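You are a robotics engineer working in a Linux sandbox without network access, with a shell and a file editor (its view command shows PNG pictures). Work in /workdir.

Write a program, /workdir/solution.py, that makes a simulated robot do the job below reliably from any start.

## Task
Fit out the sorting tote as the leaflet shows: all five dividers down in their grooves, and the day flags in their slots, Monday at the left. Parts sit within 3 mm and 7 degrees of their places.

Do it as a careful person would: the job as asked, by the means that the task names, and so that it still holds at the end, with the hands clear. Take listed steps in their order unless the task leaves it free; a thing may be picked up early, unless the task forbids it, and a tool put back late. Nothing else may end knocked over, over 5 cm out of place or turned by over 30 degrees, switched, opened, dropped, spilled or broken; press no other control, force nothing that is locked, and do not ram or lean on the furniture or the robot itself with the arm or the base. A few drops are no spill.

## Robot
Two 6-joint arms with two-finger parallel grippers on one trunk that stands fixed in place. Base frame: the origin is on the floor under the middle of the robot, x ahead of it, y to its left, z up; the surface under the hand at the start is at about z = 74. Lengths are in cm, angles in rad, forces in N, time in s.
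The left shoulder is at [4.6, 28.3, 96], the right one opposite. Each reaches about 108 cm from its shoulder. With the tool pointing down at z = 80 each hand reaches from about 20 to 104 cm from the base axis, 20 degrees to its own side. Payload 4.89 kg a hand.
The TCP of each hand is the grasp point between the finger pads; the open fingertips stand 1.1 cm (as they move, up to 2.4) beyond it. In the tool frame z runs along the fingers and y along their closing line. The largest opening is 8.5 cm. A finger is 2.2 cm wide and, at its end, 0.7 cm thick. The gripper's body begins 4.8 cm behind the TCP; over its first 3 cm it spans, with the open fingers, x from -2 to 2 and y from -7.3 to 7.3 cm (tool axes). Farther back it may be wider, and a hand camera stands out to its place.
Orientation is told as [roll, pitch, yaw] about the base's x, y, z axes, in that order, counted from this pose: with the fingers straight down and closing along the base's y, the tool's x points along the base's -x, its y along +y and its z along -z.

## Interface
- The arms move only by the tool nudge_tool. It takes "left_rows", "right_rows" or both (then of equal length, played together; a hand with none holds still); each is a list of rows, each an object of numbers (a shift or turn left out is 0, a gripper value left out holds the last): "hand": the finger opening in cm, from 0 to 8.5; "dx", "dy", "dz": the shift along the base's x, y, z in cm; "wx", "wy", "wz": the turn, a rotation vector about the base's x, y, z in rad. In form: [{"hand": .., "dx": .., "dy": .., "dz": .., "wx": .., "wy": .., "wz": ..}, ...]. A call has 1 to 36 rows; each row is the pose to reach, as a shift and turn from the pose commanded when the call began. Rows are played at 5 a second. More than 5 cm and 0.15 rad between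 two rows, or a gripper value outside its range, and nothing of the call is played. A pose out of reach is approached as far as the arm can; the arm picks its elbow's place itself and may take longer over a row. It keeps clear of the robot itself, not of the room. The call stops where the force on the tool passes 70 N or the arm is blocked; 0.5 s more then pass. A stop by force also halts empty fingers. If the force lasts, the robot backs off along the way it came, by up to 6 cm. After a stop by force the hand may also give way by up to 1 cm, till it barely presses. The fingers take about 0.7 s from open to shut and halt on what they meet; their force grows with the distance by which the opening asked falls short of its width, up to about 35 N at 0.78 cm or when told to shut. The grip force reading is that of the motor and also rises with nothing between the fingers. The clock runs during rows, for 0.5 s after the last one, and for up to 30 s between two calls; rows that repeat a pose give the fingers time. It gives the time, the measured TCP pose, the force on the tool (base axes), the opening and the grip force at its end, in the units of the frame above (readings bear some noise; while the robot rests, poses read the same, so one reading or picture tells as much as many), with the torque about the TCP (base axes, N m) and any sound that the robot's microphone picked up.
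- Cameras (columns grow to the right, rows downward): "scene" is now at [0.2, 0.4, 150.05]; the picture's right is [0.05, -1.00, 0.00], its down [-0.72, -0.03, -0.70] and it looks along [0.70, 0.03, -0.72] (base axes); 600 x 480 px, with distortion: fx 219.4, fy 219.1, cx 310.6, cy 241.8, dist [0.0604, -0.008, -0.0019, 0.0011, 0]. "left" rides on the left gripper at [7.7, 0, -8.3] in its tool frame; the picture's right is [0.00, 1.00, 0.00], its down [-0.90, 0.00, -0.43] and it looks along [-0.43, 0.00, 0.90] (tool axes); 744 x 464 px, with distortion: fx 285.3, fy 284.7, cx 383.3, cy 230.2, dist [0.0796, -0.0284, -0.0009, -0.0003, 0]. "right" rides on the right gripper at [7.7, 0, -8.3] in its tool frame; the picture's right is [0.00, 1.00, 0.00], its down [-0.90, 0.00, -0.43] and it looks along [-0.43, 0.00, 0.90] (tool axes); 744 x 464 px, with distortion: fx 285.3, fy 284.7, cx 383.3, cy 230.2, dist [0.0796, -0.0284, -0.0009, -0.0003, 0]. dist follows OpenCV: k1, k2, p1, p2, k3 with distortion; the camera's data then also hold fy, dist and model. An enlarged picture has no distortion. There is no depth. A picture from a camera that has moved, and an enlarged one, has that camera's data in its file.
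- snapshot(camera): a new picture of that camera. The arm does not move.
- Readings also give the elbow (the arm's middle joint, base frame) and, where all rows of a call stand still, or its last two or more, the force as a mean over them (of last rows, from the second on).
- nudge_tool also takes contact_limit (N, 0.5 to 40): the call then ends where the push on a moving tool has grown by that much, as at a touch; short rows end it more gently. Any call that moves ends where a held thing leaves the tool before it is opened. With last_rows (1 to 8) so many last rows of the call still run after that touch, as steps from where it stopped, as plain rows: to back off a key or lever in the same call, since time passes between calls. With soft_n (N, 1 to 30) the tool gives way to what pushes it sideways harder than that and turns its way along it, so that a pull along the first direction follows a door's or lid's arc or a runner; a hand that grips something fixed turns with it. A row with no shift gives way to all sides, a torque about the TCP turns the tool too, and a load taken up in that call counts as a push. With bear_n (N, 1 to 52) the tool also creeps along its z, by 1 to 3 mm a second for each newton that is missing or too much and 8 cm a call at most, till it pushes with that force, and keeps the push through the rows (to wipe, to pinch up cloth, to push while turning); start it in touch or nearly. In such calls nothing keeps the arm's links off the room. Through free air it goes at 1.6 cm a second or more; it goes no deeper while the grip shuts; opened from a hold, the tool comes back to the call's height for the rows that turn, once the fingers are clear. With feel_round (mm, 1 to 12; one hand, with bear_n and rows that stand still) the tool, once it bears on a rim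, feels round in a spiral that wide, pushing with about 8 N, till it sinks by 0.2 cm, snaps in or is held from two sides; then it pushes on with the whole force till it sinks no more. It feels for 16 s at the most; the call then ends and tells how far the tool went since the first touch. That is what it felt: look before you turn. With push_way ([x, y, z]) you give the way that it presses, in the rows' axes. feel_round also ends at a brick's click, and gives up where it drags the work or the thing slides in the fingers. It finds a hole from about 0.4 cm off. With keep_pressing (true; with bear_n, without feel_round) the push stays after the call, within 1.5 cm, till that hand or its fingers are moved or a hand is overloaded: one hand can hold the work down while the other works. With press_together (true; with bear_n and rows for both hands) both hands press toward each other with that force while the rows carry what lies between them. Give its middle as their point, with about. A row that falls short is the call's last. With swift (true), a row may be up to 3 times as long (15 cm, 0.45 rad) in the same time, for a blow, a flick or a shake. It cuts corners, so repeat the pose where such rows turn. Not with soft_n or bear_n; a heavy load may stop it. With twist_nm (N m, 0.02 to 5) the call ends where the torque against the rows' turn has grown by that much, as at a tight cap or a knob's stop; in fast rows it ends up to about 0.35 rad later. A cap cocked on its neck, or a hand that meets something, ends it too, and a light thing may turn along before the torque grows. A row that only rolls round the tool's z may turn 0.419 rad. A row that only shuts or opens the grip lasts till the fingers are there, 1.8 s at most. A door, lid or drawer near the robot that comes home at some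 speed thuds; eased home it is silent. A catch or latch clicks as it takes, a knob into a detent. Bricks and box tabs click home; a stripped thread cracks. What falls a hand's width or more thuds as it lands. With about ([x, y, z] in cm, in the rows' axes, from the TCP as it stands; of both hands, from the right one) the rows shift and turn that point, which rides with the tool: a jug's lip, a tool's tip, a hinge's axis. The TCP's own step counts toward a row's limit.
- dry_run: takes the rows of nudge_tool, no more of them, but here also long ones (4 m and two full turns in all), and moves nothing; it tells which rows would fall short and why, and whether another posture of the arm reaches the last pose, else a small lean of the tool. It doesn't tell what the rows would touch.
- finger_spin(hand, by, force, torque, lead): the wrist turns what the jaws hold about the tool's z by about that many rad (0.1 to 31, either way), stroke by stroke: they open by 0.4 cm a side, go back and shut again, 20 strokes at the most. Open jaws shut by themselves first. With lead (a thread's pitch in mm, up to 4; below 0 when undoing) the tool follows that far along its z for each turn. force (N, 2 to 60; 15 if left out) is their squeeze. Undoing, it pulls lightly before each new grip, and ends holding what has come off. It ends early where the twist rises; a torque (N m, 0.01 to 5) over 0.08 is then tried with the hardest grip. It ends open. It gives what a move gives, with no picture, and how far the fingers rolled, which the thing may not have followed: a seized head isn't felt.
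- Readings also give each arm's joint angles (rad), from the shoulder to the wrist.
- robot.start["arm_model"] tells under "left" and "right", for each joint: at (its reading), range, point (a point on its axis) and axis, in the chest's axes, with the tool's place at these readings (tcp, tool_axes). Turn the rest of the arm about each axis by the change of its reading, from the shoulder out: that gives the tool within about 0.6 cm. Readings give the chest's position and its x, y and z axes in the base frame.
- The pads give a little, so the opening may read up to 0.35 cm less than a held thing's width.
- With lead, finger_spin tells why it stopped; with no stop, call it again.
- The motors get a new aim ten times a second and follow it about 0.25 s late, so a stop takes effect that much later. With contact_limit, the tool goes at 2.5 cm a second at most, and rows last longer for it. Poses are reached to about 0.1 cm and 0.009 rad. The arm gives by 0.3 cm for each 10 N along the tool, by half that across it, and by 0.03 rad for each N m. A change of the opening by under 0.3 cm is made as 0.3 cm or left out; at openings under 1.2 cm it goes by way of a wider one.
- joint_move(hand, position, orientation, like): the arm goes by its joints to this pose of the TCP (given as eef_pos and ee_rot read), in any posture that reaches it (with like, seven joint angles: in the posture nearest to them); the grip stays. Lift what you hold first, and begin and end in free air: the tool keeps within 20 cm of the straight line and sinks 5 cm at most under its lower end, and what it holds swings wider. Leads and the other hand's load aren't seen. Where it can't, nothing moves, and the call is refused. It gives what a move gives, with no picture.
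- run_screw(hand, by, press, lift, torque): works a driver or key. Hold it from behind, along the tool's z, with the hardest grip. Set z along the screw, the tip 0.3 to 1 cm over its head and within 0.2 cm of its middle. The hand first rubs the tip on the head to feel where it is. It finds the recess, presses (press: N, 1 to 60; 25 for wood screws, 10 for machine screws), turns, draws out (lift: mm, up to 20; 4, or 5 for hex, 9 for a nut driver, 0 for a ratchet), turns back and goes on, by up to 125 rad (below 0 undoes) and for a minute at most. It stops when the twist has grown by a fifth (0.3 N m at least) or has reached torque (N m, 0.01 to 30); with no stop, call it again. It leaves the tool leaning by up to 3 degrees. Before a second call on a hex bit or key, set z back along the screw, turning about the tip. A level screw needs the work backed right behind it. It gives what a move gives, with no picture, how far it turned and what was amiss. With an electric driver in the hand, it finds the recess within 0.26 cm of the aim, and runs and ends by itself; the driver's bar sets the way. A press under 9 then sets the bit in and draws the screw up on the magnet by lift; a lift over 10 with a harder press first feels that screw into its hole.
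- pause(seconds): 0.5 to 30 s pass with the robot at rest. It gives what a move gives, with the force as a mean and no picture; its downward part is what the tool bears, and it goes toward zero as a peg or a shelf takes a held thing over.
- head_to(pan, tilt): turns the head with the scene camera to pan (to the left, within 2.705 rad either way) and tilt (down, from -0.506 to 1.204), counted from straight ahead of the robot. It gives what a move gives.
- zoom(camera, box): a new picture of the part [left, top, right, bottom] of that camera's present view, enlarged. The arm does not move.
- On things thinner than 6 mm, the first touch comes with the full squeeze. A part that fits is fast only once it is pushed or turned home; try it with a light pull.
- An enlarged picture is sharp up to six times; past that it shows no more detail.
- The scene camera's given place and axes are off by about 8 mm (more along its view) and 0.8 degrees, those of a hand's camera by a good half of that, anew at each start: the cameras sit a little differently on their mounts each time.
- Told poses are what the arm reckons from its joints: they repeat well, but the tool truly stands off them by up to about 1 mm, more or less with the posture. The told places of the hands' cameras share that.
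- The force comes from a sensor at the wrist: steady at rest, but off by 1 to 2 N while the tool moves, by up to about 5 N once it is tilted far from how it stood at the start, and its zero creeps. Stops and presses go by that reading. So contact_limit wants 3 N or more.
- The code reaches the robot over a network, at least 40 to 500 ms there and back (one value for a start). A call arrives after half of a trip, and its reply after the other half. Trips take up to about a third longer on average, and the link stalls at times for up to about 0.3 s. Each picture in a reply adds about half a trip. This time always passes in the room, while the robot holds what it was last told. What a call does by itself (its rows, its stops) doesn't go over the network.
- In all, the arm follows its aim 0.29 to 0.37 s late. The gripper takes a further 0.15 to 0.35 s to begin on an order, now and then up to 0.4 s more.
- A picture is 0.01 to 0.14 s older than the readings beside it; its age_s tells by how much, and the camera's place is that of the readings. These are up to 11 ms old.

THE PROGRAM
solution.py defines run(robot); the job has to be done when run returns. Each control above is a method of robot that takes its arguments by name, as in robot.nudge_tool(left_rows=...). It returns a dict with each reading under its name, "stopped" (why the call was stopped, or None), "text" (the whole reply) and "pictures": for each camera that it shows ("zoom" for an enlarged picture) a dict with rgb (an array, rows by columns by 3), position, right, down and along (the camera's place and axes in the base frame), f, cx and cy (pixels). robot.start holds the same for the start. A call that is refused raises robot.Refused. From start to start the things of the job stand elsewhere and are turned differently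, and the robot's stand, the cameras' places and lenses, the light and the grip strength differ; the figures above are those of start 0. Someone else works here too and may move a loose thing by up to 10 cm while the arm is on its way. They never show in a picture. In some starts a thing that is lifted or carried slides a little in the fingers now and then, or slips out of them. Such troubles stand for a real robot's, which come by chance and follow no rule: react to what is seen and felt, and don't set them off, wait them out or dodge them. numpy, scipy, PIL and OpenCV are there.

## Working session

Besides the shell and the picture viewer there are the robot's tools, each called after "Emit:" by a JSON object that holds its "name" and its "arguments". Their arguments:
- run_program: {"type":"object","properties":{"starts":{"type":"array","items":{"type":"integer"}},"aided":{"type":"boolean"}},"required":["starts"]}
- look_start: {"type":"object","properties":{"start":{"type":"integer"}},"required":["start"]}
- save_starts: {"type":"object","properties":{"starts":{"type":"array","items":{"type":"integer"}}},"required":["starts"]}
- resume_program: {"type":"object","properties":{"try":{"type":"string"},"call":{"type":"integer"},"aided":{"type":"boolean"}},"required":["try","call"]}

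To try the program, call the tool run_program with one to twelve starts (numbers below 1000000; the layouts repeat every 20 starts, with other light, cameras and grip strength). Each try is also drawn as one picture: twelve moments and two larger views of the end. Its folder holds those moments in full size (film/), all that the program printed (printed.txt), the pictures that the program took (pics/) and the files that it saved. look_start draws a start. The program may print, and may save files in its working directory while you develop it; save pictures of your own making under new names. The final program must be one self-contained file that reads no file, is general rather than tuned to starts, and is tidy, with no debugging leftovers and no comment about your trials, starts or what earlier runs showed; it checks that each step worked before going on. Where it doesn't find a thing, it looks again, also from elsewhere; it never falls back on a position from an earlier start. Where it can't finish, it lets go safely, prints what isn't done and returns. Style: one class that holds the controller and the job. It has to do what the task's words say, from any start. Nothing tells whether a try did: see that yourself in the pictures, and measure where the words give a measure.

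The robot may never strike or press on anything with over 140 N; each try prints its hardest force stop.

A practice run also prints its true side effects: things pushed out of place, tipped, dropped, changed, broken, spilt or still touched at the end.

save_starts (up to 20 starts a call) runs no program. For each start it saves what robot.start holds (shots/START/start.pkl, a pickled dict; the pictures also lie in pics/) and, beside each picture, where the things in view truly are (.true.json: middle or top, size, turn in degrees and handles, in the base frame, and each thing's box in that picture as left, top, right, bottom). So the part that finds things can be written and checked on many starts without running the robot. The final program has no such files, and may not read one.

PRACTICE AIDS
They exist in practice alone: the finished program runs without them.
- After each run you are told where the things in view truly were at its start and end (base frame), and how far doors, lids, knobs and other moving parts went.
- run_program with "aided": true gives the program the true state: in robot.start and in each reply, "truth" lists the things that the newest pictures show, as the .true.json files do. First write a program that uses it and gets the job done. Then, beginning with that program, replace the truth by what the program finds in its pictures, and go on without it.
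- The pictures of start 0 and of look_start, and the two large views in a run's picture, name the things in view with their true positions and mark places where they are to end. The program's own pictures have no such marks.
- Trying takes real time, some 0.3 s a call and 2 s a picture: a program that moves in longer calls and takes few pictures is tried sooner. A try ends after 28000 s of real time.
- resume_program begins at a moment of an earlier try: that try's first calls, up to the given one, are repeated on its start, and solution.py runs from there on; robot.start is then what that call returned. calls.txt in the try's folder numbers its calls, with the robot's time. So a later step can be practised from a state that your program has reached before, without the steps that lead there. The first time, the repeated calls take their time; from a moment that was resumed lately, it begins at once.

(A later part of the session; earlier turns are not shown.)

```bash
cd /workdir && ls && cat build.sh && wc -l head.py fitting.py search.py loose.py ctl.py clean_016.py && cat ctl.py
```

```text
__pycache__
build.sh
clean_016.py
col.py
ctl.py
ctl_old.py
dev.py
drop.py
dv.py
ev.sh
exp.py
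exp2.py
exp3.py
exp4.py
exp5.py
exp6.py
fit1.pkl
fit1.py
fit2.pkl
fit2.py
fitting.py
geo.py
head.py
hv.py
lg.sh
loose.py
loose_flag.pkl
loose_short.pkl
mont.py
o1.txt
o2.txt
ov.py
ov2.py
pics
rect1.py
refit.py
runs
search.py
shots
show_truth.py
slides.py
solution.py
start0
t2.py
t_cal.py
t_l2.py
t_last.py
t_leaf.py
t_like.py
t_loose.py
t_roll.py
t_s2.py
t_s3.py
t_s4.py
t_search.py
t_sh.py
t_sl.py
t_sl2.py
t_white.py
tq.py
v
xlib.txt
#!/bin/bash
cd /workdir
if [ "$1" = dev ]; then cat head.py fitting.py search.py loose.py ctl.py dev.py $2 > solution.py; else cat head.py fitting.py search.py loose.py ctl.py > solution.py; fi
python3 -m py_compile solution.py && wc -l solution.py
   186 head.py
   125 fitting.py
    44 search.py
   215 loose.py
   597 ctl.py
  1129 clean_016.py
  2296 total


class ToteFitter:
    """Drives the two arms and their cameras, and fits the parts into the tote."""

    def __init__(self, robot):
        self.robot, self.state = robot, robot.start
        pictures = robot.start["pictures"]
        self.aim = {hand: self.pose(hand) for hand in SIDE}
        self.opening = {hand: self.gap(hand) for hand in SIDE}
        # Where each hand can set its load down, and where a part was last in or at a hand.
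        self.spot, self.trail = {}, None
        self.mount = {hand: inv(self.pose(hand)) @ self.told(pictures[hand]) for hand in SIDE}
        self.mount["scene"] = np.eye(4)
        self.give = {camera: (0.03, 0.001) for camera in SIDE} | {"scene": (1.0, 0.02)}
        self.white = {camera: white_of(picture["rgb"]) for camera, picture in pictures.items()}
        self.tote = self.leaflet = self.free = None
        self.stock = {hand: [] for hand in SIDE}
        self.parts = [self.part("long divider", "long", "grey", GROOVE_X, 0, FLOOR, -np.pi / 2)]
        self.parts += [self.part(f"short divider {k + 1}", "short", "grey", GROOVE_X, (k - 1.5) * BAY, FLOOR, 0)
                       for k in range(4)]
        self.parts += [self.part(f"{colour} flag", "flag", colour, SLOT_X, (2 - k) * BAY, FLAG_FOOT, np.pi / 2)
                       for k, colour in enumerate(DAYS)]

    @staticmethod
    def part(name, kind, colour, *place):
        return {"name": name, "kind": kind, "colour": colour, "place": upright(*place), "done": False,
                "hand": "right" if kind == "flag" else "left", "home": None, "lost": None, "tried": []}

    # Motion

    def pose(self, hand):
        turn = Rotation.from_euler("xyz", self.state[hand + "_ee_rot"]).as_rotvec()
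        return frame(self.state[hand + "_eef_pos"], turn)

    def gap(self, hand):
        return self.state[hand + "_finger_gap"]

    def holds(self, hand):
        return self.opening[hand] == 0 and self.gap(hand) > 0.15

    def nearer(self, place):
        return "left" if place[1] > self.tote[1, 3] else "right"

    def way(self, hand, goal):
        start = self.aim[hand]
        return np.r_[goal[:3, 3] - start[:3, 3], turn_of(goal @ inv(start))]

    @staticmethod
    def row(way, **fingers):
        return dict(zip(("dx", "dy", "dz", "wx", "wy", "wz"), map(float, way)), **fingers)

    def move(self, hand, goal, opening=None, speed=12.0, limit=None, bear=None):
        """Takes a hand straight to a pose, gently if a push is limited; False if it did not get there."""
        way, laden = self.way(hand, goal), self.holds(hand)
        count = int(max(norm(way[:3]) / (0.2 * speed), norm(way[3:]) / min(0.095, 0.02 * speed))) + 1
        shares = np.arange(count + 1) / count
        shares = np.r_[shares if limit else shares * shares * (3 - 2 * shares), 1]
        options = {"contact_limit": limit} if limit else {"bear_n": bear} if bear else {}
        fingers = {} if opening is None else {"hand": opening}
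        self.opening[hand] = fingers.get("hand", self.opening[hand])
        for first in range(0, count + 1, 36):
            rows = [self.row(share * way, **fingers) for share in shares[first + 1:first + 37] - shares[first]]
            self.state = self.robot.nudge_tool(**{hand + "_rows": rows}, **options)
            if self.state["stopped"]:
                break
        if laden:
            self.trail = self.pose(hand)[:2, 3]
        off = inv(goal) @ self.pose(hand)
        there = not self.state["stopped"] and norm(off[:3, 3]) < 0.5 and norm(turn_of(off)) < 0.06
        # Readings scatter round the commanded pose, so they correct its estimate only in part.
        self.aim[hand] = between(goal, self.pose(hand), 1.0 if bear or not there else 0.0 if limit else 0.3)
        return there

    def shift(self, hand, x, y, z, **options):
        return self.move(hand, upright(x, y, z) @ self.aim[hand], **options)

    def back_off(self, hand, length, **options):
        return self.move(hand, self.aim[hand] @ upright(0, 0, length), **options)

    def rise(self, hand, height, **options):
        return self.aim[hand][2, 3] > height - 0.5 or self.shift(
            hand, 0, 0, height - self.aim[hand][2, 3], **options)

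    def grip(self, hand, opening):
        self.opening[hand] = opening
        self.state = self.robot.nudge_tool(**{hand + "_rows": [{"hand": opening}]})

    def park(self, hand):
        rest = upright(48, 46 * SIDE[hand], TABLE + 26)
        if norm(self.way(hand, rest)) > 0.5:
            self.rise(hand, TABLE + 16)
            self.move(hand, rest)

    def route(self, start, goal):
        """Stops on a way that turns the hand in the free space before the tote, and ends from above."""
        x, _, z = self.free
        lifted, above = (moved_to(pose, *pose[:2, 3], max(pose[2, 3], TABLE + 20)) for pose in (start, goal))
        return [lifted, moved_to(start, x, start[1, 3], z), upright(x, (start[1, 3] + goal[1, 3]) / 2, z),
                moved_to(goal, x, goal[1, 3], z), above, goal]

    def travel(self, hand, goal):
        *stops, last = self.route(self.aim[hand], goal)
        return all(self.move(hand, stop, speed=8) for stop in stops) and self.move(hand, last, speed=4, limit=10)

    def reaches(self, hand, poses):
        if any(norm(turn_of(pose)) > 2.6 for pose in poses):
            return False
        rows = [self.row(self.way(hand, pose)) for pose in poses]
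        return "fall short" not in self.robot.dry_run(**{hand + "_rows": rows})["text"]

    # Sight

    @staticmethod
    def told(picture):
        axes = np.c_[picture["right"], picture["down"], picture["along"]]
        return frame(picture["position"], Rotation.from_matrix(axes).as_rotvec())

    def look(self, camera, points=None):
        """A new view from a camera, enlarged round some points if they are given."""
        whole = self.robot.start["pictures"][camera]
        pose = (self.pose(camera) if camera in SIDE else self.told(whole)) @ self.mount[camera]
        if points is None:
            picture = self.robot.snapshot(camera=camera)["pictures"][camera]
        else:
            size = np.array(whole["rgb"].shape[1::-1])
            pixels = np.clip(project(whole, apply(inv(pose), points)), 0, size)
            low, high = pixels.min(0), pixels.max(0)
            half = size * np.clip(((high - low + 16) / size).max(), 1 / 6, 1) / 2
            middle = np.clip((low + high) / 2, half, size - half)
            box = [int(round(v)) for v in (*(middle - half), *(middle + half))]
            picture = self.robot.zoom(camera=camera, box=box)["pictures"]["zoom"]
        if camera not in SIDE:
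            pose = self.told(picture) @ self.mount[camera]
        return dict(picture, rgb=picture["rgb"] / self.white[camera], pose=pose, camera=camera, judge=True,
                    station=(camera, self.state["clock"]), give=np.repeat(self.give[camera], 3),
                    hands=[(self.pose(hand), hand_boxes(self.gap(hand))[:-2]) for hand in SIDE])

    def seat(self, part):
        return self.tote @ part["place"]

    def fitted_parts(self):
        return [(self.seat(part), BOXES[part["kind"]]) for part in self.parts if part["done"]]

    def fit(self, views, things, reach, calibrate=False):
        """Fits things to views; the hands' views judge the fit, as an arm may hide the scene."""
        if any(view["camera"] in SIDE for view in views):
            views = [view if view["camera"] in SIDE else dict(view, judge=False) for view in views]
        return fit_outlines(views, things, reach, self.fitted_parts(), calibrate)

    def tote_body(self, pose=None, give=1.0):
        return body("tote", "blue", self.tote if pose is None else pose, (give, give, 0.03, 0, 0, 0.06 * give))

    def find_tote(self, views, calibrate=False):
        """Looks for the tote all over the table; with calibrate, also corrects the views' camera."""
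        found = []
        for pose, along in itertools.product(match_top(views, "tote", "blue", (62, 0), 45, 2), (0, -2, 2, -4, 4)):
            tote = self.tote_body(pose @ upright(along, 0, 0), 3.0)
            tote["mount"] = self.fit(views, [tote], 2.0, calibrate)
            tote["camera"] = views[0]["fitted"]
            if tote["share"] > (0.8 if calibrate else 0.6) and tote["seen"] > 50:
                found.append(tote)
                if tote["share"] > 0.95:
                    break
        if not found:
            return None
        tote = best_of(found)
        self.tote = tote["pose"]
        self.mount[views[0]["camera"]] = self.mount[views[0]["camera"]] @ tote["mount"]
        return tote

    def table_view(self):
        return self.look("scene", list(itertools.product((45, 90), (-42, 42), [TABLE])))

    def calibrate_hand(self, hand):
        """Finds how a hand's camera truly sits, from five views of the tote."""
        views, side = [], SIDE[hand]
        for x, y, z, yaw, pitch in ((-3, 10, 19, 0, 0), (-3, 5, 17, -1.4, 0), (-8, 0, 16, 0, -0.35),
                                    (-3, -5, 17, 1.4, 0), (-3, -10, 19, 0, 0)):
            self.move(hand, self.tote @ upright(x, y * side, z, yaw * side) @ frame(turn=(0, pitch, 0)))
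            views.append(self.look(hand))
        self.park(hand)
        return self.find_tote(views, calibrate=True)

    def calibrate(self):
        """Finds the tote and makes all three cameras agree on it."""
        for _ in range(4):
            right = self.find_tote([self.table_view()]) and self.calibrate_hand("right")
            if not right:
                continue
            view = self.look("scene", corners("tote", self.tote @ np.diag([1.3, 1.3, 2, 1])))
            scene, left = self.find_tote([view]), self.calibrate_hand("left")
            if scene and left and norm(left["pose"][:3, 3] - right["pose"][:3, 3]) < 0.5:
                self.mount["scene"] = inv(view["pose"]) @ self.tote @ inv(scene["pose"]) @ scene["camera"]
                self.give["scene"] = (0.1, 0.001)
                self.free = self.tote[:3, 3] + (-10, 0, 31)
                return True
        return False

    def standing(self, views, kind, colour, centre):
        """The parts of one kind and colour that stand upright in a stand, the clearest first."""
        found = []
        for pose in match_top(views, kind, colour, centre, 32, 5):
            if (abs(apply(inv(self.tote), pose[:3, 3])[:2]) < (9.5, 17)).all() or apart(pose, self.tote) > 52:
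                continue
            pose = pose @ ABOUT_FACE if kind == "flag" and yaw_of(pose) < 0 else pose
            for along in (-BAY, 0, BAY) if kind == "long" else (0,):
                thing = body(kind, colour, pose @ upright(along, 0, 0), IN_STAND[kind])
                self.fit(views, [thing], 1.0)
                if thing["share"] > 0.6 and thing["span"] > (0.95 if kind == "long" else 0.75):
                    found.append(thing)
        return sorted(found, key=lambda thing: -thing["seen"] * thing["share"])

    def take_stock(self, hand, views, centre):
        """Notes where the parts that are still to be fitted stand in a hand's stand."""
        sorts = {(part["kind"], part["colour"]) for part in self.parts if part["hand"] == hand and not part["done"]}
        for sort in sorted(sorts, reverse=True):
            for thing in reversed(self.standing(views, *sort, centre)):
                self.stock[hand] = [old for old in self.stock[hand] if clearance(
                    old["pose"], BOXES[old["kind"]], thing["pose"], BOXES[thing["kind"]]) > 0.8] + [dict(thing, gone=False)]

    def search(self, hand, part):
        """The pose of a part that stands ready, looked for from one vantage after another."""
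        views = []
        self.rise(hand, TABLE + 16)
        for x, y in ((-4, 26), (-4, 36), (4, 30), (4, 44), (-10, 44), (0, 14), (-8, 4)):
            centre = self.tote[:2, 3] + (x, y * SIDE[hand])
            self.move(hand, upright(*centre, TABLE + 25), 8.5)
            views = views[-1:] + [self.look(hand)]
            found = len(views) > 1 and self.standing(views, part["kind"], part["colour"], centre)
            if found:
                self.take_stock(hand, views, centre)
                clear = [thing for thing in found if thing["share"] > 0.85 * found[0]["share"]]
                nearest = min(clear, key=lambda thing: thing["pose"][1, 3])
                return (nearest if part["kind"] == "short" else found[0])["pose"]
        for thing in self.stock[hand]:
            thing["gone"] |= (thing["kind"], thing["colour"]) == (part["kind"], part["colour"])
        return None

    def obstacles(self):
        """Poses and boxes of the tote, the stands and the parts in them."""
        found = [(self.tote, BOXES["tote"]), *self.fitted_parts()]
        for hand, stock in self.stock.items():
            if stock:
                places = apply(inv(stock[0]["pose"]), [thing["pose"][:3, 3] for thing in stock])
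                middle = stock[0]["pose"] @ frame((places.min(0) + places.max(0)) / 2)
                found.append((upright(*middle[:2, 3], TABLE, yaw_of(middle)), STANDS[hand]))
                found += [(thing["pose"], BOXES[thing["kind"]]) for thing in stock if not thing["gone"]]
        return found

    def find_leaflet(self, view):
        """Pose and box of the leaflet; where it does not show, of all the room that it may take up."""
        behind, middle = corners("tote", self.tote)[:, 0].max() + 1.2, self.tote[1, 3]
        poses = [upright(behind + x, middle + y, TABLE, np.pi / 2) @ frame(turn=(0.31, 0, 0))
                 for x in (0, 3) for y in (0, -4, 4, -8, 8, -12, 12)]
        found = [body("leaflet", "grey", pose, (3, 2, 0.03, 0.003, 0.02, 0.06)) for pose in poses]
        for thing in found:
            fit_outlines([view], [thing], 2.5, self.obstacles())
        if best_of(found)["seen"] > 70:
            return best_of(found)["pose"], [(-21.5, 21.5, -5, 0.3, -1, 30)]
        return poses[0], [(-30, 30, -5, 0, 0, 30)]

    def survey(self, hand, centre, size):
        """Four views from a hand and one from the head of the table round a centre."""
        points = np.array(list(itertools.product((-size, size), (-size, size), (0, 6)))) + (*centre, TABLE)
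< truncated lines 340-387 >
...t in their places."""
        self.rise(hand, TABLE + 16)
        self.move(hand, self.tote @ upright(-4, 0, 22), 8.5)
        things = [body(part["kind"], part["colour"], self.seat(part), (0.1, 0.1, 0.3, 0.01, 0.02, 0.01))
                  for part in parts]
        seen = self.measure(hand, things, 0.4)
        offs = [inv(self.seat(part)) @ thing["pose"] for part, thing in zip(parts, things)]
        return [seen and thing["share"] > 0.3 and norm(off[:3, 3]) < 0.5 and norm(turn_of(off)) < 0.08
                for thing, off in zip(things, offs)]

    # Taking a part

    def take(self, hand, part, pose, hold, width=FACES):
        """Closes in on a part and grips it; by its edges, as deep as what lies under it allows."""
        goal, opening = pose @ hold, opening_for(width)
        self.trail = goal[:2, 3]
        if not self.move(hand, goal @ upright(0, 0, 3.5), opening, speed=4, limit=10):
            self.back_off(hand, 4)
            return False
        if not self.move(hand, goal @ upright(0, 0, -0.8 * (width > FACES)), speed=2.5, limit=6):
            if (inv(goal) @ self.pose(hand))[2, 3] > 1:
                self.back_off(hand, 4)
                return False
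            self.back_off(hand, fingertip(width) - fingertip(opening))
        self.grip(hand, 0.0)
        thickness = width if width > FACES else 2 * BOXES[part["kind"]][0][3]
        if not (self.holds(hand) and -0.65 < self.gap(hand) - thickness < 0.25):
            self.grip(hand, opening)
            self.back_off(hand, 4)
            return False
        # The pads centre and align the part across their faces.
        off = inv(self.pose(hand)) @ goal
        part["held"] = frame((off[0, 3], 0, off[2, 3]), (0, turn_of(off)[1], 0)) @ inv(hold)
        self.spot[hand] = self.aim[hand]
        return True

    def fetch(self, hand, part, pose):
        """Takes a part in its stand, after a close look at it."""
        hold = frame(HOLD[part["kind"]])
        self.move(hand, pose @ hold @ upright(3, 0, 7), opening_for(FACES))
        thing = body(part["kind"], part["colour"], pose, (0.5, 0.5, 0.05, 0.003, 0.003, 0.05))
        self.fit([self.look(hand)], [thing], 0.6)
        if not (thing["share"] > 0.5 and self.take(hand, part, thing["pose"], hold)):
            return False
        part["home"] = thing["pose"]
        min(self.stock[hand], key=lambda old: apart(old["pose"], pose))["gone"] = True
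        return True

    def choices(self, part, pose, around):
        """Hands and grasps that have room at a loose part, the most promising first."""
        found = []
        for facing, (hold, width, cost) in itertools.product((pose, pose @ ABOUT_FACE), grasps(part["kind"])):
            goal = facing @ hold
            tried = any(apart(old, goal) < 1 and norm(turn_of(inv(old) @ goal)) < 0.3 for old in part["tried"])
            space = goal[2, 2] > 0.5 and not tried and room(goal, closing(width), around)
            if space > 0.1:
                cost += np.arccos(min(goal[2, 2], 1)) + 0.25 * abs(turn_of(goal)[2]) - min(space, 1)
                found += [(cost + (hand != self.nearer(goal[:, 3])), hand, facing, hold, width) for hand in SIDE]
        return [choice[1:] for choice in sorted(found, key=lambda choice: choice[0])]

    def drag(self, part, pose, around):
        """Slides a part that leaves the fingers no room into the open, bearing on its top."""
        hand = self.nearer(pose[:, 3])
        for touch, end in slides(part["kind"], pose, around, self.tote[:2, 3], 3 if part["tried"] else 0):
            if self.reaches(hand, [touch, end]):
                self.grip(hand, 0.0)
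                if self.travel(hand, touch @ upright(0, 0, 3)) and not self.move(
                        hand, touch @ upright(0, 0, -1.5), speed=2, limit=4):
                    self.move(hand, moved_to(end, *end[:2, 3], self.aim[hand][2, 3]), speed=2.5, bear=7)
                self.back_off(hand, 5, speed=4)
                self.trail = self.aim[hand][:2, 3]
                return

    def meeting(self, giver, kind, hold, width):
        """Where the other hand can take a part over in the usual way: the two hands' poses there."""
        shifts = (0, -0.9, 0.9) if kind == "flag" else (0,)
        takes = [(facing, upright(x, 0, 0) @ frame(HOLD[kind])) for x in shifts for facing in (np.eye(4), ABOUT_FACE)]
        takes = [(facing, usual) for facing, usual in takes
                 if clearance(hold, swept(width), facing @ usual, swept(FACES)) > 0.3][:2]
        if not takes:
            return None
        # The hands form a V, each leaning to its own side.
        across, up = hold[:3, 2] - (0, 0, 1), hold[:3, 2] + (1e-3, 0, 1)
        turn = Rotation.align_vectors([(0, SIDE[giver], 0), (0, 0, 1)], [across / norm(across), up / norm(up)])[0]
        for yaw, pitch in itertools.product((0, 0.6, -0.6), (0, -0.6, -1.3)):
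            pose = upright(*self.free, yaw) @ frame(turn=(0, pitch, 0)) @ frame(turn=turn.as_rotvec()) @ frame(-hold[:3, 3])
            if self.reaches(giver, [upright(*self.free), pose @ hold, pose @ hold @ upright(0, 0, 10)]):
                for facing, usual in takes:
                    goal = pose @ facing @ usual
                    if self.reaches(OTHER[giver], [goal @ upright(3, 0, 10), goal]):
                        return pose @ hold, facing, usual
        return None

    def hand_over(self, giver, part, width, place, facing, hold):
        """Passes a part to the other hand, which takes it in the usual way."""
        taker = OTHER[giver]
        if not self.travel(giver, place):
            return False
        pose = self.pose(giver) @ part["held"] @ facing
        if not self.move(taker, pose @ hold @ upright(3, 0, 10), opening_for(FACES)):
            return False
        points = corners(part["kind"], pose)
        thing = body(part["kind"], part["colour"], pose, (0.3, 0.3, 0.3, 0.1, 0.1, 0.1))
        self.fit([self.look(taker), self.look(giver), self.look("scene", points)], [thing], 0.8)
        if not (self.holds(giver) and self.take(taker, part, thing["pose"] if thing["share"] > 0.4 else pose, hold)):
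            self.back_off(taker, 6)
            self.park(taker)
            return False
        self.spot[taker] = upright(*self.spot[giver][:2, 3], TABLE + hold[2, 3], np.pi / 2)
        self.grip(giver, opening_for(width))
        self.back_off(giver, 10, speed=4)
        self.park(giver)
        return True

    def recover(self, part, pose):
        """Picks up a loose part, however it lies; returns the hand that ends with the usual hold."""
        around = [*self.obstacles(), self.leaflet, (frame(), [(0, 200, -200, 200, 0, TABLE - 0.3)])]
        for hand, facing, hold, width in self.choices(part, pose, around)[:60]:
            goal, usual = facing @ hold, np.allclose(hold, frame(HOLD[part["kind"]]))
            ready = goal @ upright(0, 0, 8)
            meeting = self.reaches(hand, [*self.route(self.aim[hand], ready), goal]) and (
                usual or self.meeting(hand, part["kind"], hold, width))
            if not meeting:
                continue
            if not (self.travel(hand, ready) and self.take(hand, part, facing, hold, width)):
                part["tried"].append(goal)
            elif self.shift(hand, 0, 0, 7, speed=2.5, limit=15):
                return hand if usual else self.hand_over(hand, part, width, *meeting) and OTHER[hand]
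            return None
        self.drag(part, pose, around)
        return None

    def put_down(self, hand):
        """Sets what a hand holds down where it was taken, and lets go."""
        if self.holds(hand):
            spot = self.spot[hand]
            if norm(self.way(hand, spot)[:2]) > 1:
                self.travel(hand, upright(0, 0, 8) @ spot)
            self.move(hand, upright(0, 0, -0.5) @ spot, speed=2.5, limit=5)
            self.grip(hand, min(self.gap(hand) + 1.6, 8.5))
            self.back_off(hand, 5)

    # Fitting a part

    def put(self, hand, part, pose, speed, limit=None):
        """Moves a held part to a pose in the frame of its seat."""
        return self.move(hand, self.seat(part) @ pose @ inv(part["held"]), speed=speed, limit=limit)

    def height(self, hand, part):
        return (inv(self.seat(part)) @ self.pose(hand) @ part["held"])[2, 3]

    def carry(self, hand, part):
        """Lifts a part from its stand and brings it over its seat, along its own line of the tote."""
        kind, start = part["kind"], self.aim[hand] @ part["held"]
        over = self.seat(part) @ upright(0, 0, HOVER[kind] + 1.5)
        aside = np.clip((inv(self.tote) @ start)[1, 3], -16, 16)
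        entry = self.tote @ upright(0, aside - part["place"][1, 3], 0) @ inv(self.tote) @ over
        if kind == "long":
            entry = upright(-2.5, 26, 1) @ over
        # Each part comes out before the leaflet first, and only then turns and moves sideways.
        lifted = upright(0, 0, max(entry[2, 3] - start[2, 3], 0)) @ start
        lane = upright(min(entry[0, 3] - start[0, 3], 0), 0, 0) @ lifted
        return all(self.move(hand, stop @ inv(part["held"]), speed=7) for stop in (lifted, lane, entry, over))

    def bring(self, hand, part):
        """Brings a held part over its seat from anywhere, by the high way."""
        over = self.seat(part) @ upright(0, 0, HOVER[part["kind"]] + 2)
        return self.holds(hand) and self.travel(hand, over @ inv(part["held"]))

    def enter(self, hand, part):
        """Gets a divider's two ends into their grooves: one first, which then leads the other."""
        half, rim = TOPS[part["kind"]][2] / 2, RIM - FLOOR
        steps = ((0.2, 0.6, 1.3, 2.0, 6), (0.2, -0.65, 1.3, 1.0, 5), (-0.05, -0.65, 1.3, 0.5, 10),
                 (-0.3, -0.65, 0.0, 0.3, 10), (-0.25, -1.6, 0.0, 1.0, 7))
        for along, up, slant, speed, limit in steps:
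            pose = frame((along - half, 0, rim + up), (0, -slant / half / 2, 0)) @ upright(half, 0, 0)
            if not self.put(hand, part, pose, speed, limit) or (
                    slant == 0 and norm(self.state[hand + "_ft_torque"]) > 0.4):
                return False
        return True

    def insert(self, hand, part):
        """Measures how the part sits in the hand and where the tote is, and pushes the part home."""
        flag, hover = part["kind"] == "flag", HOVER[part["kind"]]
        give = (0.08, 0.05, 0.5, 0.005, 0.02, 0.005) if flag else (0.5, 0.08, 0.5, 0.005, 0.1, 0.005)
        for _ in range(6):
            self.put(hand, part, upright(0, 0, hover), 2.5, 6)
            if not self.holds(hand):
                return False
            thing = body(part["kind"], part["colour"], self.pose(hand) @ part["held"], give)
            if not self.measure(hand, [thing], 0.6):
                if self.travel(hand, upright(self.free[0], 30 * SIDE[hand], self.free[2])):
                    self.find_tote([self.table_view()])
                if not self.bring(hand, part):
                    return False
                continue
            part["held"] = inv(self.pose(hand)) @ thing["pose"]
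            if self.put(hand, part, upright(0, 0, 1.8), 2.0, 6) if flag else self.enter(hand, part):
                self.put(hand, part, upright(0 if flag else -0.25, 0, -0.6), 1.2, 12)
                if self.holds(hand) and self.height(hand, part) < 0.6:
                    return True
            if not self.holds(hand):
                return False
            self.shift(hand, 0, 0, hover - self.height(hand, part), speed=2.5)
        return False

    def press(self, hand, part):
        """Presses on a part's top with shut fingers; True if it is felt at the height of its seat."""
        top = self.seat(part) @ upright(HOLD[part["kind"]][0], 0, HEIGHT[part["kind"]] + fingertip(0))
        self.move(hand, top @ upright(0, 0, 4), speed=8)
        self.grip(hand, 0.0)
        touched = not (self.move(hand, top @ upright(0, 0, 1), speed=2.5, limit=6)
                       and self.move(hand, top @ upright(0, 0, -0.8), speed=1.2, limit=8))
        off = self.pose(hand)[2, 3] - top[2, 3]
        self.shift(hand, 0, 0, 7)
        return touched and abs(off) < 0.25

    # The job

    def obtain(self, part):
        """Finds a part, takes it and brings it over its seat; returns the hand that holds it."""
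        hand = part["hand"]
        stray = None if part["lost"] is None else self.find_stray(part, [part["lost"]])
        if stray is None:
            self.park(OTHER[hand])
            pose = self.search(hand, part)
            if pose is not None:
                return self.fetch(hand, part, pose) and (self.carry(hand, part) or self.bring(hand, part)) and hand
            part["home"] = None
            stray = self.find_stray(part, [self.tote[:2, 3] + (0, y * SIDE[hand]) for y in (24, 0, 44, -24)])
        hand = stray is not None and self.recover(part, stray)
        return hand and self.bring(hand, part) and hand

    def install(self, part):
        """Fits one part; where it slips away or does not go in, looks for it and tries again."""
        self.trail = part["lost"]
        for _ in range(10):
            hand = self.obtain(part)
            if hand and self.insert(hand, part):
                self.grip(hand, 2.2)
                self.shift(hand, 0, 0, 4)
                if self.press(hand, part):
                    return True
            for either in SIDE:
                self.put_down(either)
            part["lost"] = self.trail
            if hand and self.seated(hand, [part])[0] and self.press(hand, part):
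                return True
        return False

    def fit_out(self):
        """Fits the parts in their order, looks the tote over, and redoes what is amiss."""
        for _ in range(2):
            for part in self.parts:
                part["done"] = part["done"] or self.install(part)
                if not part["done"]:
                    return
            self.park("left")
            for part in self.parts:
                part["done"] = False
            for part, seen in zip(self.parts, self.seated("right", self.parts)):
                part["done"] = seen or self.press("right", part)
                part["lost"] = self.seat(part)[:2, 3]
            if all(part["done"] for part in self.parts):
                return

    def work(self):
        try:
            for hand in SIDE:
                self.park(hand)
            if self.calibrate():
                self.fit_out()
            else:
                print("The tote was not found.")
        except self.robot.Refused as refusal:
            print("The robot refused a call:", refusal)
        for hand in SIDE:
            self.put_down(hand)
            self.park(hand)
        missing = [part["name"] for part in self.parts if not part["done"]]
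        print("Not done: " + ", ".join(missing) if missing else "The tote is fitted out.")


def run(robot):
    ToteFitter(robot).work()
```

```bash
cd /workdir && sed -n 252,312p ctl.py
```

```text
        """Pose and box of the leaflet; where it does not show, of all the room that it may take up."""
        behind, middle = corners("tote", self.tote)[:, 0].max() + 1.2, self.tote[1, 3]
        poses = [upright(behind + x, middle + y, TABLE, np.pi / 2) @ frame(turn=(0.31, 0, 0))
                 for x in (0, 3) for y in (0, -4, 4, -8, 8, -12, 12)]
        found = [body("leaflet", "grey", pose, (3, 2, 0.03, 0.003, 0.02, 0.06)) for pose in poses]
        for thing in found:
            fit_outlines([view], [thing], 2.5, self.obstacles())
        if best_of(found)["seen"] > 70:
            return best_of(found)["pose"], [(-21.5, 21.5, -5, 0.3, -1, 30)]
        return poses[0], [(-30, 30, -5, 0, 0, 30)]

    def survey(self, hand, centre, size):
        """Four views from a hand and one from the head of the table round a centre."""
        points = np.array(list(itertools.product((-size, size), (-size, size), (0, 6)))) + (*centre, TABLE)
        views = []
        for offset in ((-10, -7), (-10, 7), (0, 7), (0, -7)):
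            self.move(hand, upright(*(centre + offset), TABLE + 25), 8.5)
            views.append(self.look(hand, points if size < 12 else None))
        self.park(hand)
        return [*views, self.look("scene", points)]

    def find_stray(self, part, centres):
        """The pose of a part that lies loose near one of some places; None if it is back in its stand."""
        kind, colour = part["kind"], part["colour"]
        for hand in SIDE:
            self.park(hand)
        view = self.table_view()
        self.find_tote([view])
        self.leaflet = self.find_leaflet(view)
        for centre in centres:
            hand, around = self.nearer(centre), self.obstacles()
            views = self.survey(hand, centre, 20)
            if part["home"] is not None:
                thing = body(kind, colour, part["home"], IN_STAND[kind])
                fit_outlines(views, [thing], 1.0, around)
                if thing["share"] > 0.65 and thing["seen"] > 100:
                    return None
            thing = find_loose(views, kind, colour, centre, around)
            if thing and thing["share"] > 0.35:
                centre = middle_of(kind, thing["pose"])[:2]
                views = self.survey(hand, centre, TOPS[kind][2] / 2 + 4)
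                thing = find_loose(views, kind, colour, centre, around, thing["pose"])
                if thing and thing["share"] > 0.65:
                    return settled(kind, thing["pose"])
        return None

    def measure(self, hand, things, reach):
        """Fits the tote and parts at it, seen by a hand and by the scene camera together."""
        points = np.concatenate([corners(thing["kind"], thing["pose"]) for thing in things])
        views = [self.look(hand), self.look("scene", np.r_[points, corners("tote", self.tote)])]
        if self.holds(hand):
            near = [(-min(TOPS[things[0]["kind"]][2] / 2, 8), 0, -6), (-5, 0, 0), (0, 0, 0)]
            views.append(self.look(hand, apply(self.pose(hand), near)))
        tote = self.tote_body()
        self.fit(views, [tote, *things], reach)
        if tote["share"] < 0.6 or tote["seen"] < 25 or tote["spread"][:2].max() > 0.15:
            return False
        self.tote = tote["pose"]
        return True

    def seated(self, hand, parts):
```

```bash
cd /workdir && cat head.py fitting.py search.py
```

```text
"""Fits out the sorting tote: the long divider, the four short ones, then the day flags."""
import itertools

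import cv2
import numpy as np
from numpy.linalg import inv, norm
from scipy.ndimage import gaussian_filter1d
from scipy.spatial.transform import Rotation

# Lengths are in cm. A hand's frame has its fingers along -z, closing along y, and its camera
# toward -x. A part's frame has x along it, y through it and its origin in the middle of its foot.
# The tote's frame has x toward the flag rail, y to the left and its origin under its middle.
TABLE = 74.0
RIM, FLOOR, BAY = 5.0, 0.4, 6.19
GROOVE_X, SLOT_X, FLAG_FOOT = -0.8, 7.2, 3.6
BOXES = {
    "tote": [(-8.2, -7.8, -15.875, 15.875, 0, RIM), (6.2, 8.2, -15.875, 15.875, 0, RIM),
             (-7.8, 6.2, -15.875, -15.475, 0, RIM), (-7.8, 6.2, 15.475, 15.875, 0, RIM),
             (-7.8, 6.2, -15.475, 15.475, 0, FLOOR)],
    "long": [(-15.44, 15.44, -0.2, 0.2, 0, 3)] + [
        (max(k * BAY - 2.86, -15.44) - (k == -2) * 0.2, min(k * BAY + 2.86, 15.44) + (k == 2) * 0.2,
         -0.2, 0.2, 3, 6) for k in range(-2, 3)],
    "short": [(-6.965, 6.965, -0.2, 0.2, 3, 6), (-6.965, -0.235, -0.2, 0.2, 0, 3),
              (0.235, 6.965, -0.2, 0.2, 0, 3)],
    "flag": [(-1.9, 1.9, -0.4, 0.4, 1.4, 4.2), (-0.8, 0.8, -0.2, 0.2, 0, 1.4)],
    "leaflet": [(-21, 21, -0.3, 0, 0, 29.7)],
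}
# The stand at each hand, in the frame of its parts: the tray, taken a little low, and two rails.
STANDS = {"left": [(-6, 6, -9.5, 9.5, 0, 0.5), (-6, -3, -9.5, 9.5, 0, 2.4), (3, 6, -9.5, 9.5, 0, 2.4)],
          "right": [(-9, 9, -5, 5, 0, 0.5), (-9, 9, -5, -3, 0, 2.3), (-9, 9, 3, 5, 0, 2.3)]}
# How far a part in its stand may be off a first guess, along and about its axes; dividers can lean.
IN_STAND = {kind: (2, 1, 0.05, lean, 0.003, 0.3) for kind, lean in (("long", 0.04), ("short", 0.04), ("flag", 0.003))}
HEIGHT = {"long": 6.0, "short": 6.0, "flag": 4.2}
ROUNDING = {"tote": 0.04, "flag": 0.1}
# Where the TCP holds a part, and how high over its seat a part waits while it is measured.
HOLD = {"long": (0, 0, 5.8), "short": (-2.1, 0, 5.8), "flag": (0, 0, 4.6)}
HOVER = {"long": 6.0, "short": 6.8, "flag": 3.0}
# The most that lies between the pads when a part is taken by its faces.
FACES = 0.8
# What a search looks for: heights of the foot and of a level cut, the cut's size, its clear border.
TOPS = {"tote": (TABLE, TABLE + 4.2, 16.4, 31.75, 5.0), "long": (TABLE + 0.8, TABLE + 6.8, 30.9, 0.4, 0.4),
        "short": (TABLE + 0.8, TABLE + 6.8, 13.9, 0.4, 0.4), "flag": (TABLE + 0.9, TABLE + 3.9, 3.8, 1.0, 0.8)}
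SIDE = {"left": 1, "right": -1}
OTHER = {"left": "right", "right": "left"}
ABOUT_FACE = np.diag([-1.0, -1.0, 1.0, 1.0])
DAYS = ("red", "orange", "yellow", "green", "purple")
HUE = {"blue": (220, 22), "red": (357, 14), "orange": (25, 12), "yellow": (52, 12),
       "green": (140, 35), "purple": (270, 22)}
WOOD_TINT = np.exp([0.11, 0.0, -0.15])


def frame(position=(0, 0, 0), turn=(0, 0, 0)):
    """A 4 x 4 pose from a position and a rotation vector."""
    pose = np.eye(4)
    pose[:3, :3] = Rotation.from_rotvec(turn).as_matrix()
    pose[:3, 3] = position
    return pose


def upright(x, y, z, yaw=0.0):
    return frame((x, y, z), (0, 0, yaw))


def turn_of(pose):
    return Rotation.from_matrix(pose[:3, :3]).as_rotvec()


def moved_to(pose, x, y, z):
    return frame((x, y, z), turn_of(pose))


def apart(one, other):
    return norm(one[:3, 3] - other[:3, 3])


def yaw_of(pose):
    return np.arctan2(pose[1, 0], pose[0, 0])


def between(start, goal, share):
    """The pose that lies a share of the way from one pose to another."""
    pose = frame(turn=share * turn_of(goal @ inv(start))) @ start
    pose[:3, 3] = start[:3, 3] + share * (goal[:3, 3] - start[:3, 3])
    return pose


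def apply(pose, points):
    return np.asarray(points, float) @ pose[:3, :3].T + pose[:3, 3]


def ramp(value, low, high):
    return np.clip((value - low) / (high - low), 0, 1)


def project(view, points):
    """Pixels of points given in the camera's frame; far outside for what it cannot see."""
    depth = np.maximum(points[..., 2], 1e-3)
    x, y = points[..., 0] / depth, points[..., 1] / depth
    r2 = x * x + y * y
    k1, k2, p1, p2, k3 = view.get("dist", np.zeros(5))
    gain = 1 + r2 * (k1 + r2 * (k2 + r2 * k3))
    u = view["f"] * (x * gain + 2 * p1 * x * y + p2 * (r2 + 2 * x * x)) + view["cx"]
    v = view.get("fy", view["f"]) * (y * gain + p1 * (r2 + 2 * y * y) + 2 * p2 * x * y) + view["cy"]
    return np.where((r2 < 2.8)[..., None], np.stack([u, v], -1), -1e4)


def sample(image, pixels, method=cv2.INTER_LINEAR):
    pixels = pixels.astype(np.float32)
    return cv2.remap(image, pixels[..., 0], pixels[..., 1], method, borderMode=cv2.BORDER_REPLICATE)


def in_picture(view, pixels, margin=0):
    rows, columns = view["rgb"].shape[:2]
    return ((pixels >= margin) & (pixels <= np.array([columns, rows]) - 1 - margin)).all(-1)


def ray_hits(boxes, eye, points, beyond):
    """Which rays from the eye meet a box before `beyond` times the way to their point."""
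    boxes = np.asarray(boxes, float)
    way = (points - eye)[:, None]
    way = np.where(abs(way) < 1e-9, 1e-9, way)
    low, high = (boxes[:, ::2] - eye) / way, (boxes[:, 1::2] - eye) / way
    enter, leave = np.minimum(low, high).max(-1), np.maximum(low, high).min(-1)
    return ((enter < leave) & (leave > 0) & (enter < beyond)).any(1)


def convex_edges(boxes, step):
    """Points on the outer edges of a set of boxes, each with the normals of its two faces."""
    boxes, axes, found = np.asarray(boxes, float), np.eye(3), []
    for box, along, (first, second) in itertools.product(
            boxes, range(3), itertools.product((0, 1), repeat=2)):
        i, j = (along + 1) % 3, (along + 2) % 3
        length = box[2 * along + 1] - box[2 * along]
        count = max(int(length / step), 5)
        points = axes[i] * box[2 * i + first] + axes[j] * box[2 * j + second] + np.outer(
            box[2 * along] + length * (np.arange(count) + 0.5) / count, axes[along])
        one, two = axes[i] * (2 * first - 1), axes[j] * (2 * second - 1)
        for offset in (one - two, two - one, one + two):
            probe = (points + 0.01 * offset)[:, None]
            points = points[~((probe > boxes[:, ::2]) & (probe < boxes[:, 1::2])).all(-1).any(1)]
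        found += [(point, one, two) for point in points]
    return np.array(found).transpose(1, 0, 2)


def corners(kind, pose):
    return apply(pose, [corner for box in BOXES[kind]
                        for corner in itertools.product(box[:2], box[2:4], box[4:])])


def fingertip(gap):
    """How far the fingertips stand beyond the TCP."""
    return 1.1 + 1.3 * np.sqrt(max(1 - (gap / 8.55) ** 2, 0))


def hand_boxes(gap):
    """Boxes round the fingers, the body and, last, the camera and the wrist of a hand, in its frame."""
    inner, tip = gap / 2, -fingertip(gap)
    half = [(-1.2, 1.2, inner - 0.02, inner + 0.75, tip - 0.05, tip + 4),
            (-0.85, 0.85, inner + 0.6, inner + 1.4, tip + 0.4, tip + 4.2),
            (-2.05, 2.05, 0.3, inner + 1.8, tip + 3.7, 8), (-1.45, 1.45, inner, inner + 3.2, tip + 3.9, 8),
            (-1.45, 1.45, 0, 7.3, tip + 6.5, 9)]
    return half + [(a, b, -d, -c, e, f) for a, b, c, d, e, f in half] + [
        (-3.9, 3.9, -4.2, 4.2, 7.8, 30), (3.5, 6.2, -2.6, 2.6, 7.8, 12),
        (-9.7, -3.5, -1.5, 1.5, 6.3, 12), (-8, 8, -8, 8, 24, 36)]


def likeness(rgb, colour):
    """From 0 to 1: how well white-balanced pixels, with the table's level at 1, show a colour."""
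    rgb = np.maximum(rgb, 0).astype(np.float32) + np.float32(0.02)
    if colour == "grey":
        red, blue = np.log(rgb[..., 0] / rgb[..., 1]), np.log(rgb[..., 2] / rgb[..., 1])
        return (ramp(blue - red, -0.22, -0.08) * ramp(blue - red, 0.7, 0.35)
                * ramp(abs(blue + red), 0.5, 0.25) * ramp(rgb[..., 1], 0.25, 0.5))
    hue, saturation, value = np.moveaxis(cv2.cvtColor(rgb, cv2.COLOR_RGB2HSV), -1, 0)
    middle, width = HUE[colour]
    match = ramp(abs((hue - middle + 180) % 360 - 180), 1.3 * width, 0.6 * width)
    if colour == "blue":
        return match * ramp(saturation, 0.15, 0.45) * ramp(value, 0.1, 0.22)
    if colour == "orange":
        return match * ramp(saturation, 0.45, 0.68) * ramp(value, 0.45, 0.8)
    return match * ramp(saturation, 0.35, 0.6) * ramp(value, 0.15, 0.35)


EDGES = {kind: convex_edges(boxes, {"tote": 0.4, "leaflet": 0.4, "flag": 0.1}.get(kind, 0.15))
         for kind, boxes in BOXES.items()}


def body(kind, colour, pose, give):
    """A thing to be fitted; `give` tells how far its pose may be off, along and about its axes."""
    return {"kind": kind, "colour": colour, "pose": pose, "give": np.array(give, float)}


def best_of(things):
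    return max(things, key=lambda thing: thing["seen"] * thing["share"])


def outline(view, camera, thing, others):
    """Points of a thing's outline that a camera should see, their pixels and outward directions."""
    points, one, two = EDGES[thing["kind"]]
    to_camera = inv(camera) @ thing["pose"]
    eye = inv(to_camera)[:3, 3]
    keep = (((eye - points) * one).sum(1) > 0) != (((eye - points) * two).sum(1) > 0)
    if thing["kind"] == "tote":
        keep &= points[:, 2] > 0.1
    points, along, out = points[keep], np.cross(one, two)[keep], (one + two)[keep]
    corners = points + 0.03 * out
    across = np.cross(along, points - eye)
    across *= np.sign((across * out).sum(1, keepdims=True)) / norm(across, axis=1, keepdims=True)
    points = points + ROUNDING.get(thing["kind"], 0) * (across - out)
    pixels = project(view, apply(to_camera, points))
    keep = in_picture(view, pixels, 4)
    keep &= ~ray_hits(BOXES[thing["kind"]], eye, corners, np.inf)
    for pose, boxes in others:
        there = inv(pose) @ thing["pose"]
        keep &= ~ray_hits(boxes, apply(there, eye), apply(there, points), 1.0)
    points, along, out, pixels = points[keep], along[keep], out[keep], pixels[keep]
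    tangent = project(view, apply(to_camera, points + 0.02 * along)) - pixels
    normal = tangent[:, ::-1] * (1, -1) / (norm(tangent, axis=1, keepdims=True) + 1e-9)
    outward = project(view, apply(to_camera, points + 0.02 * out)) - pixels
    return points, pixels, normal * np.sign((normal * outward).sum(1, keepdims=True))


def find_edges(view, colour, pixels, normals, reach):
    """How far along each normal the colour ends, in pixels; NaN where it does not within reach."""
    span = np.ceil(reach.max()) + 5
    steps = np.arange(-span, span + 0.1, 0.5)
    lines = pixels[:, None] + steps[:, None] * normals[:, None]
    sideways = normals[:, None, ::-1] * (1, -1)
    profile = sum(sample(view["rgb"], lines + k * sideways, cv2.INTER_CUBIC) for k in (-1, 0, 1)) / 3
    # The tote's edge is a change of hue; brightness alone would also answer to the leaflet behind it.
    signal = profile - (colour == "blue") * profile.mean(2, keepdims=True)
    slope = norm(gaussian_filter1d(signal, 1.8, axis=1, order=1), axis=2)
    like = likeness(gaussian_filter1d(profile, 1.2, axis=1), colour)
    fall = np.roll(like, 5, axis=1) - np.roll(like, -5, axis=1)
    before, after = np.roll(slope, 1, axis=1), np.roll(slope, -1, axis=1)
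    allowed = (slope >= before) & (slope > after) & (fall > 0.25) & (slope > 0.008)
    allowed &= (abs(steps) <= reach[:, None]) & in_picture(view, lines, 3)
    score = allowed * fall * np.sqrt(slope) * (1 - 0.5 * (steps / reach[:, None]) ** 2)
    best = (np.arange(len(pixels)), score.argmax(1))
    bend = before[best] - 2 * slope[best] + after[best] - 1e-9
    return np.where(score[best] > 0, steps[best[1]] + 0.25 * (before - after)[best] / bend, np.nan)


def fit_outlines(views, things, reach, others=(), calibrate=False):
    """Moves things, and the cameras as far as they may be off, till the outlines lie on the edges.

    Each thing gets its new "pose", the pose's "spread", the number of outline points "seen" on an
    edge, their "share" of those in view and the "span" of its length that they cover. Returns the
    correction of the cameras' common mount.
    """
    stations = sorted({view["station"] for view in views})
    give = np.concatenate(
        [thing["give"] for thing in things]
        + [next(view["give"] for view in views if view["station"] == name) for name in stations]
        + [np.array([1, 1, 1, 0.03, 0.03, 0.03]) * calibrate]) + 1e-6
    change = np.zeros(len(give))
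    first = [thing["pose"] for thing in things]

    def moved(block):
        return frame(change[6 * block:6 * block + 3], change[6 * block + 3:6 * block + 6])

    mount = len(things) + len(stations)
    for width in [*np.geomspace(reach, min(reach, 0.05), 6), 0.03]:
        slopes, notes = [np.zeros((0, len(give)))], [np.zeros((0, 6))]
        for view, (index, thing) in itertools.product(views, enumerate(things)):
            station = len(things) + stations.index(view["station"])
            camera = view["pose"] @ moved(station) @ moved(mount)
            hiding = [(t["pose"], BOXES[t["kind"]]) for t in things if t is not thing]
            points, pixels, normals = outline(view, camera, thing, [*hiding, *others, *view["hands"]])
            if len(points) == 0:
                continue
            to_camera = inv(camera) @ thing["pose"]
            local = apply(to_camera, points)
            scale = view["f"] / local[:, 2]
            window = np.clip(width * scale, 2.0, 90)
            pull = np.stack([((project(view, local + 1e-3 * axis) - pixels) * normals).sum(1) * 1e3
                             for axis in np.eye(3)], 1)
            slope = np.zeros((len(points), len(give)))
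            own = pull @ to_camera[:3, :3]
            slope[:, 6 * index:6 * index + 6] = np.c_[own, np.cross(points, own)]
            for block in (station, mount):
                slope[:, 6 * block:6 * block + 6] = -np.c_[pull, np.cross(local, pull)]
            slopes.append(slope)
            notes.append(np.stack(np.broadcast_arrays(
                find_edges(view, thing["colour"], pixels, normals, window), np.hypot(0.4, 0.012 * scale),
                window, index, view["judge"], points[:, 0]), 1))
        misses, blur, search, owner, judge, place = np.concatenate(notes).T
        found = np.isfinite(misses)
        slopes, step = np.concatenate(slopes)[found], np.zeros(len(give))
        for tolerance in (0.5, 0.3, 0.2, 0.15, 0.15):
            rest = misses[found] - slopes @ step
            soft = np.maximum(tolerance * search[found], blur[found])
            weight = 1 / (1 + (rest / soft) ** 2) ** 2 / (1.5 * soft) ** 2
            hessian = slopes.T @ (weight[:, None] * slopes) + np.diag(give ** -2.0)
            step = np.linalg.solve(hessian, slopes.T @ (weight * misses[found]) - change / give ** 2)
        change += step
        for index, thing in enumerate(things):
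            thing["pose"] = first[index] @ moved(index)
    good = np.zeros(len(misses), bool)
    good[found] = abs(misses[found] - slopes @ step) < 2.5 * blur[found]
    for view in views:
        view["fitted"] = view["pose"] @ moved(len(things) + stations.index(view["station"])) @ moved(mount)
    spread = np.sqrt(np.diag(inv(hessian)))
    for index, thing in enumerate(things):
        own, length = owner == index, np.ptp(EDGES[thing["kind"]][0][:, 0])
        thing["seen"] = int((good * own * judge).sum())
        thing["share"] = thing["seen"] / max((own * judge).sum(), 1)
        thing["span"] = np.mean(np.histogram(place[good & own] / length, 10, (-0.5, 0.5))[0] > 1)
        thing["spread"] = spread[6 * index:6 * index + 6]
    return moved(mount)



def white_of(rgb):
    """The colour that a camera gives to white, judged by the table's wood."""
    rgb = cv2.blur(rgb, (5, 5))[::2, ::2].reshape(-1, 3) + 1.0
    red, blue = np.log(rgb[:, 0] / rgb[:, 1]), np.log(rgb[:, 2] / rgb[:, 1])
    wood = (red - blue > 0.2) & (red - blue < 0.6) & (red > -0.02) & (red < 0.3) & (rgb[:, 1] > 70)
    return (np.median(rgb[wood], 0) / WOOD_TINT).astype(np.float32)


def match_top(views, kind, colour, centre, radius, count):
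    """The likeliest poses of an upright thing near a centre, from the look of its top."""
    foot, level, length, width, border = TOPS[kind]
    step = min(border / 3, 0.4)
    axis = np.arange(-radius, radius, step)
    ground = np.stack([*np.meshgrid(axis + centre[0], axis + centre[1]), np.full((len(axis),) * 2, level)], -1)
    shown = np.zeros(ground.shape[:2], np.float32)
    for view in views:
        pixels = project(view, apply(inv(view["pose"]), ground))
        rgb = sample(view["rgb"], pixels)
        bright = rgb[..., 1] if colour == "grey" else 1
        shown += likeness(rgb, colour) * bright * in_picture(view, pixels) / len(views)
    along, across, rim = (int(size / step / 2) * 2 + 1 for size in (length, width, border))
    best, turn = np.zeros_like(shown), np.zeros_like(shown)
    for yaw in np.arange(-np.pi / 2, np.pi / 2, min(border / length, 0.1)):
        warp = cv2.getRotationMatrix2D((len(axis) / 2,) * 2, np.degrees(yaw), 1)
        turned = cv2.warpAffine(shown, warp, shown.shape)
        sides = cv2.blur(turned, (rim, rim))
        sides = [np.roll(sides, sign * ((across + rim) // 2), 0) for sign in (-1, 1)]
        bar = cv2.blur(turned, (rim, across)) - np.maximum(*sides) / 2 - sum(sides) / 4
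        bar = np.clip(bar, 0, 0.5 if colour == "grey" else 1)
        ends = cv2.blur(bar, (2 * rim + 1, 1))
        ends = [np.roll(ends, sign * (along // 2 + rim + 1), 1) for sign in (-1, 1)]
        score = cv2.blur(bar, (along, 1)) - sum(ends) / 3
        score = cv2.warpAffine(score, warp, shown.shape, flags=cv2.WARP_INVERSE_MAP | cv2.INTER_LINEAR)
        turn[score > best] = yaw
        best = np.maximum(best, score)
    poses = []
    while len(poses) < count and best.max() > 0.06:
        peak = np.unravel_index(best.argmax(), best.shape)
        poses.append(upright(*ground[peak][:2], foot, turn[peak]))
        offset = abs(apply(inv(poses[-1]), ground))
        best[(offset[..., 0] < length / 2) & (offset[..., 1] < width / 2 + 2 * border)] = 0
    return poses
```

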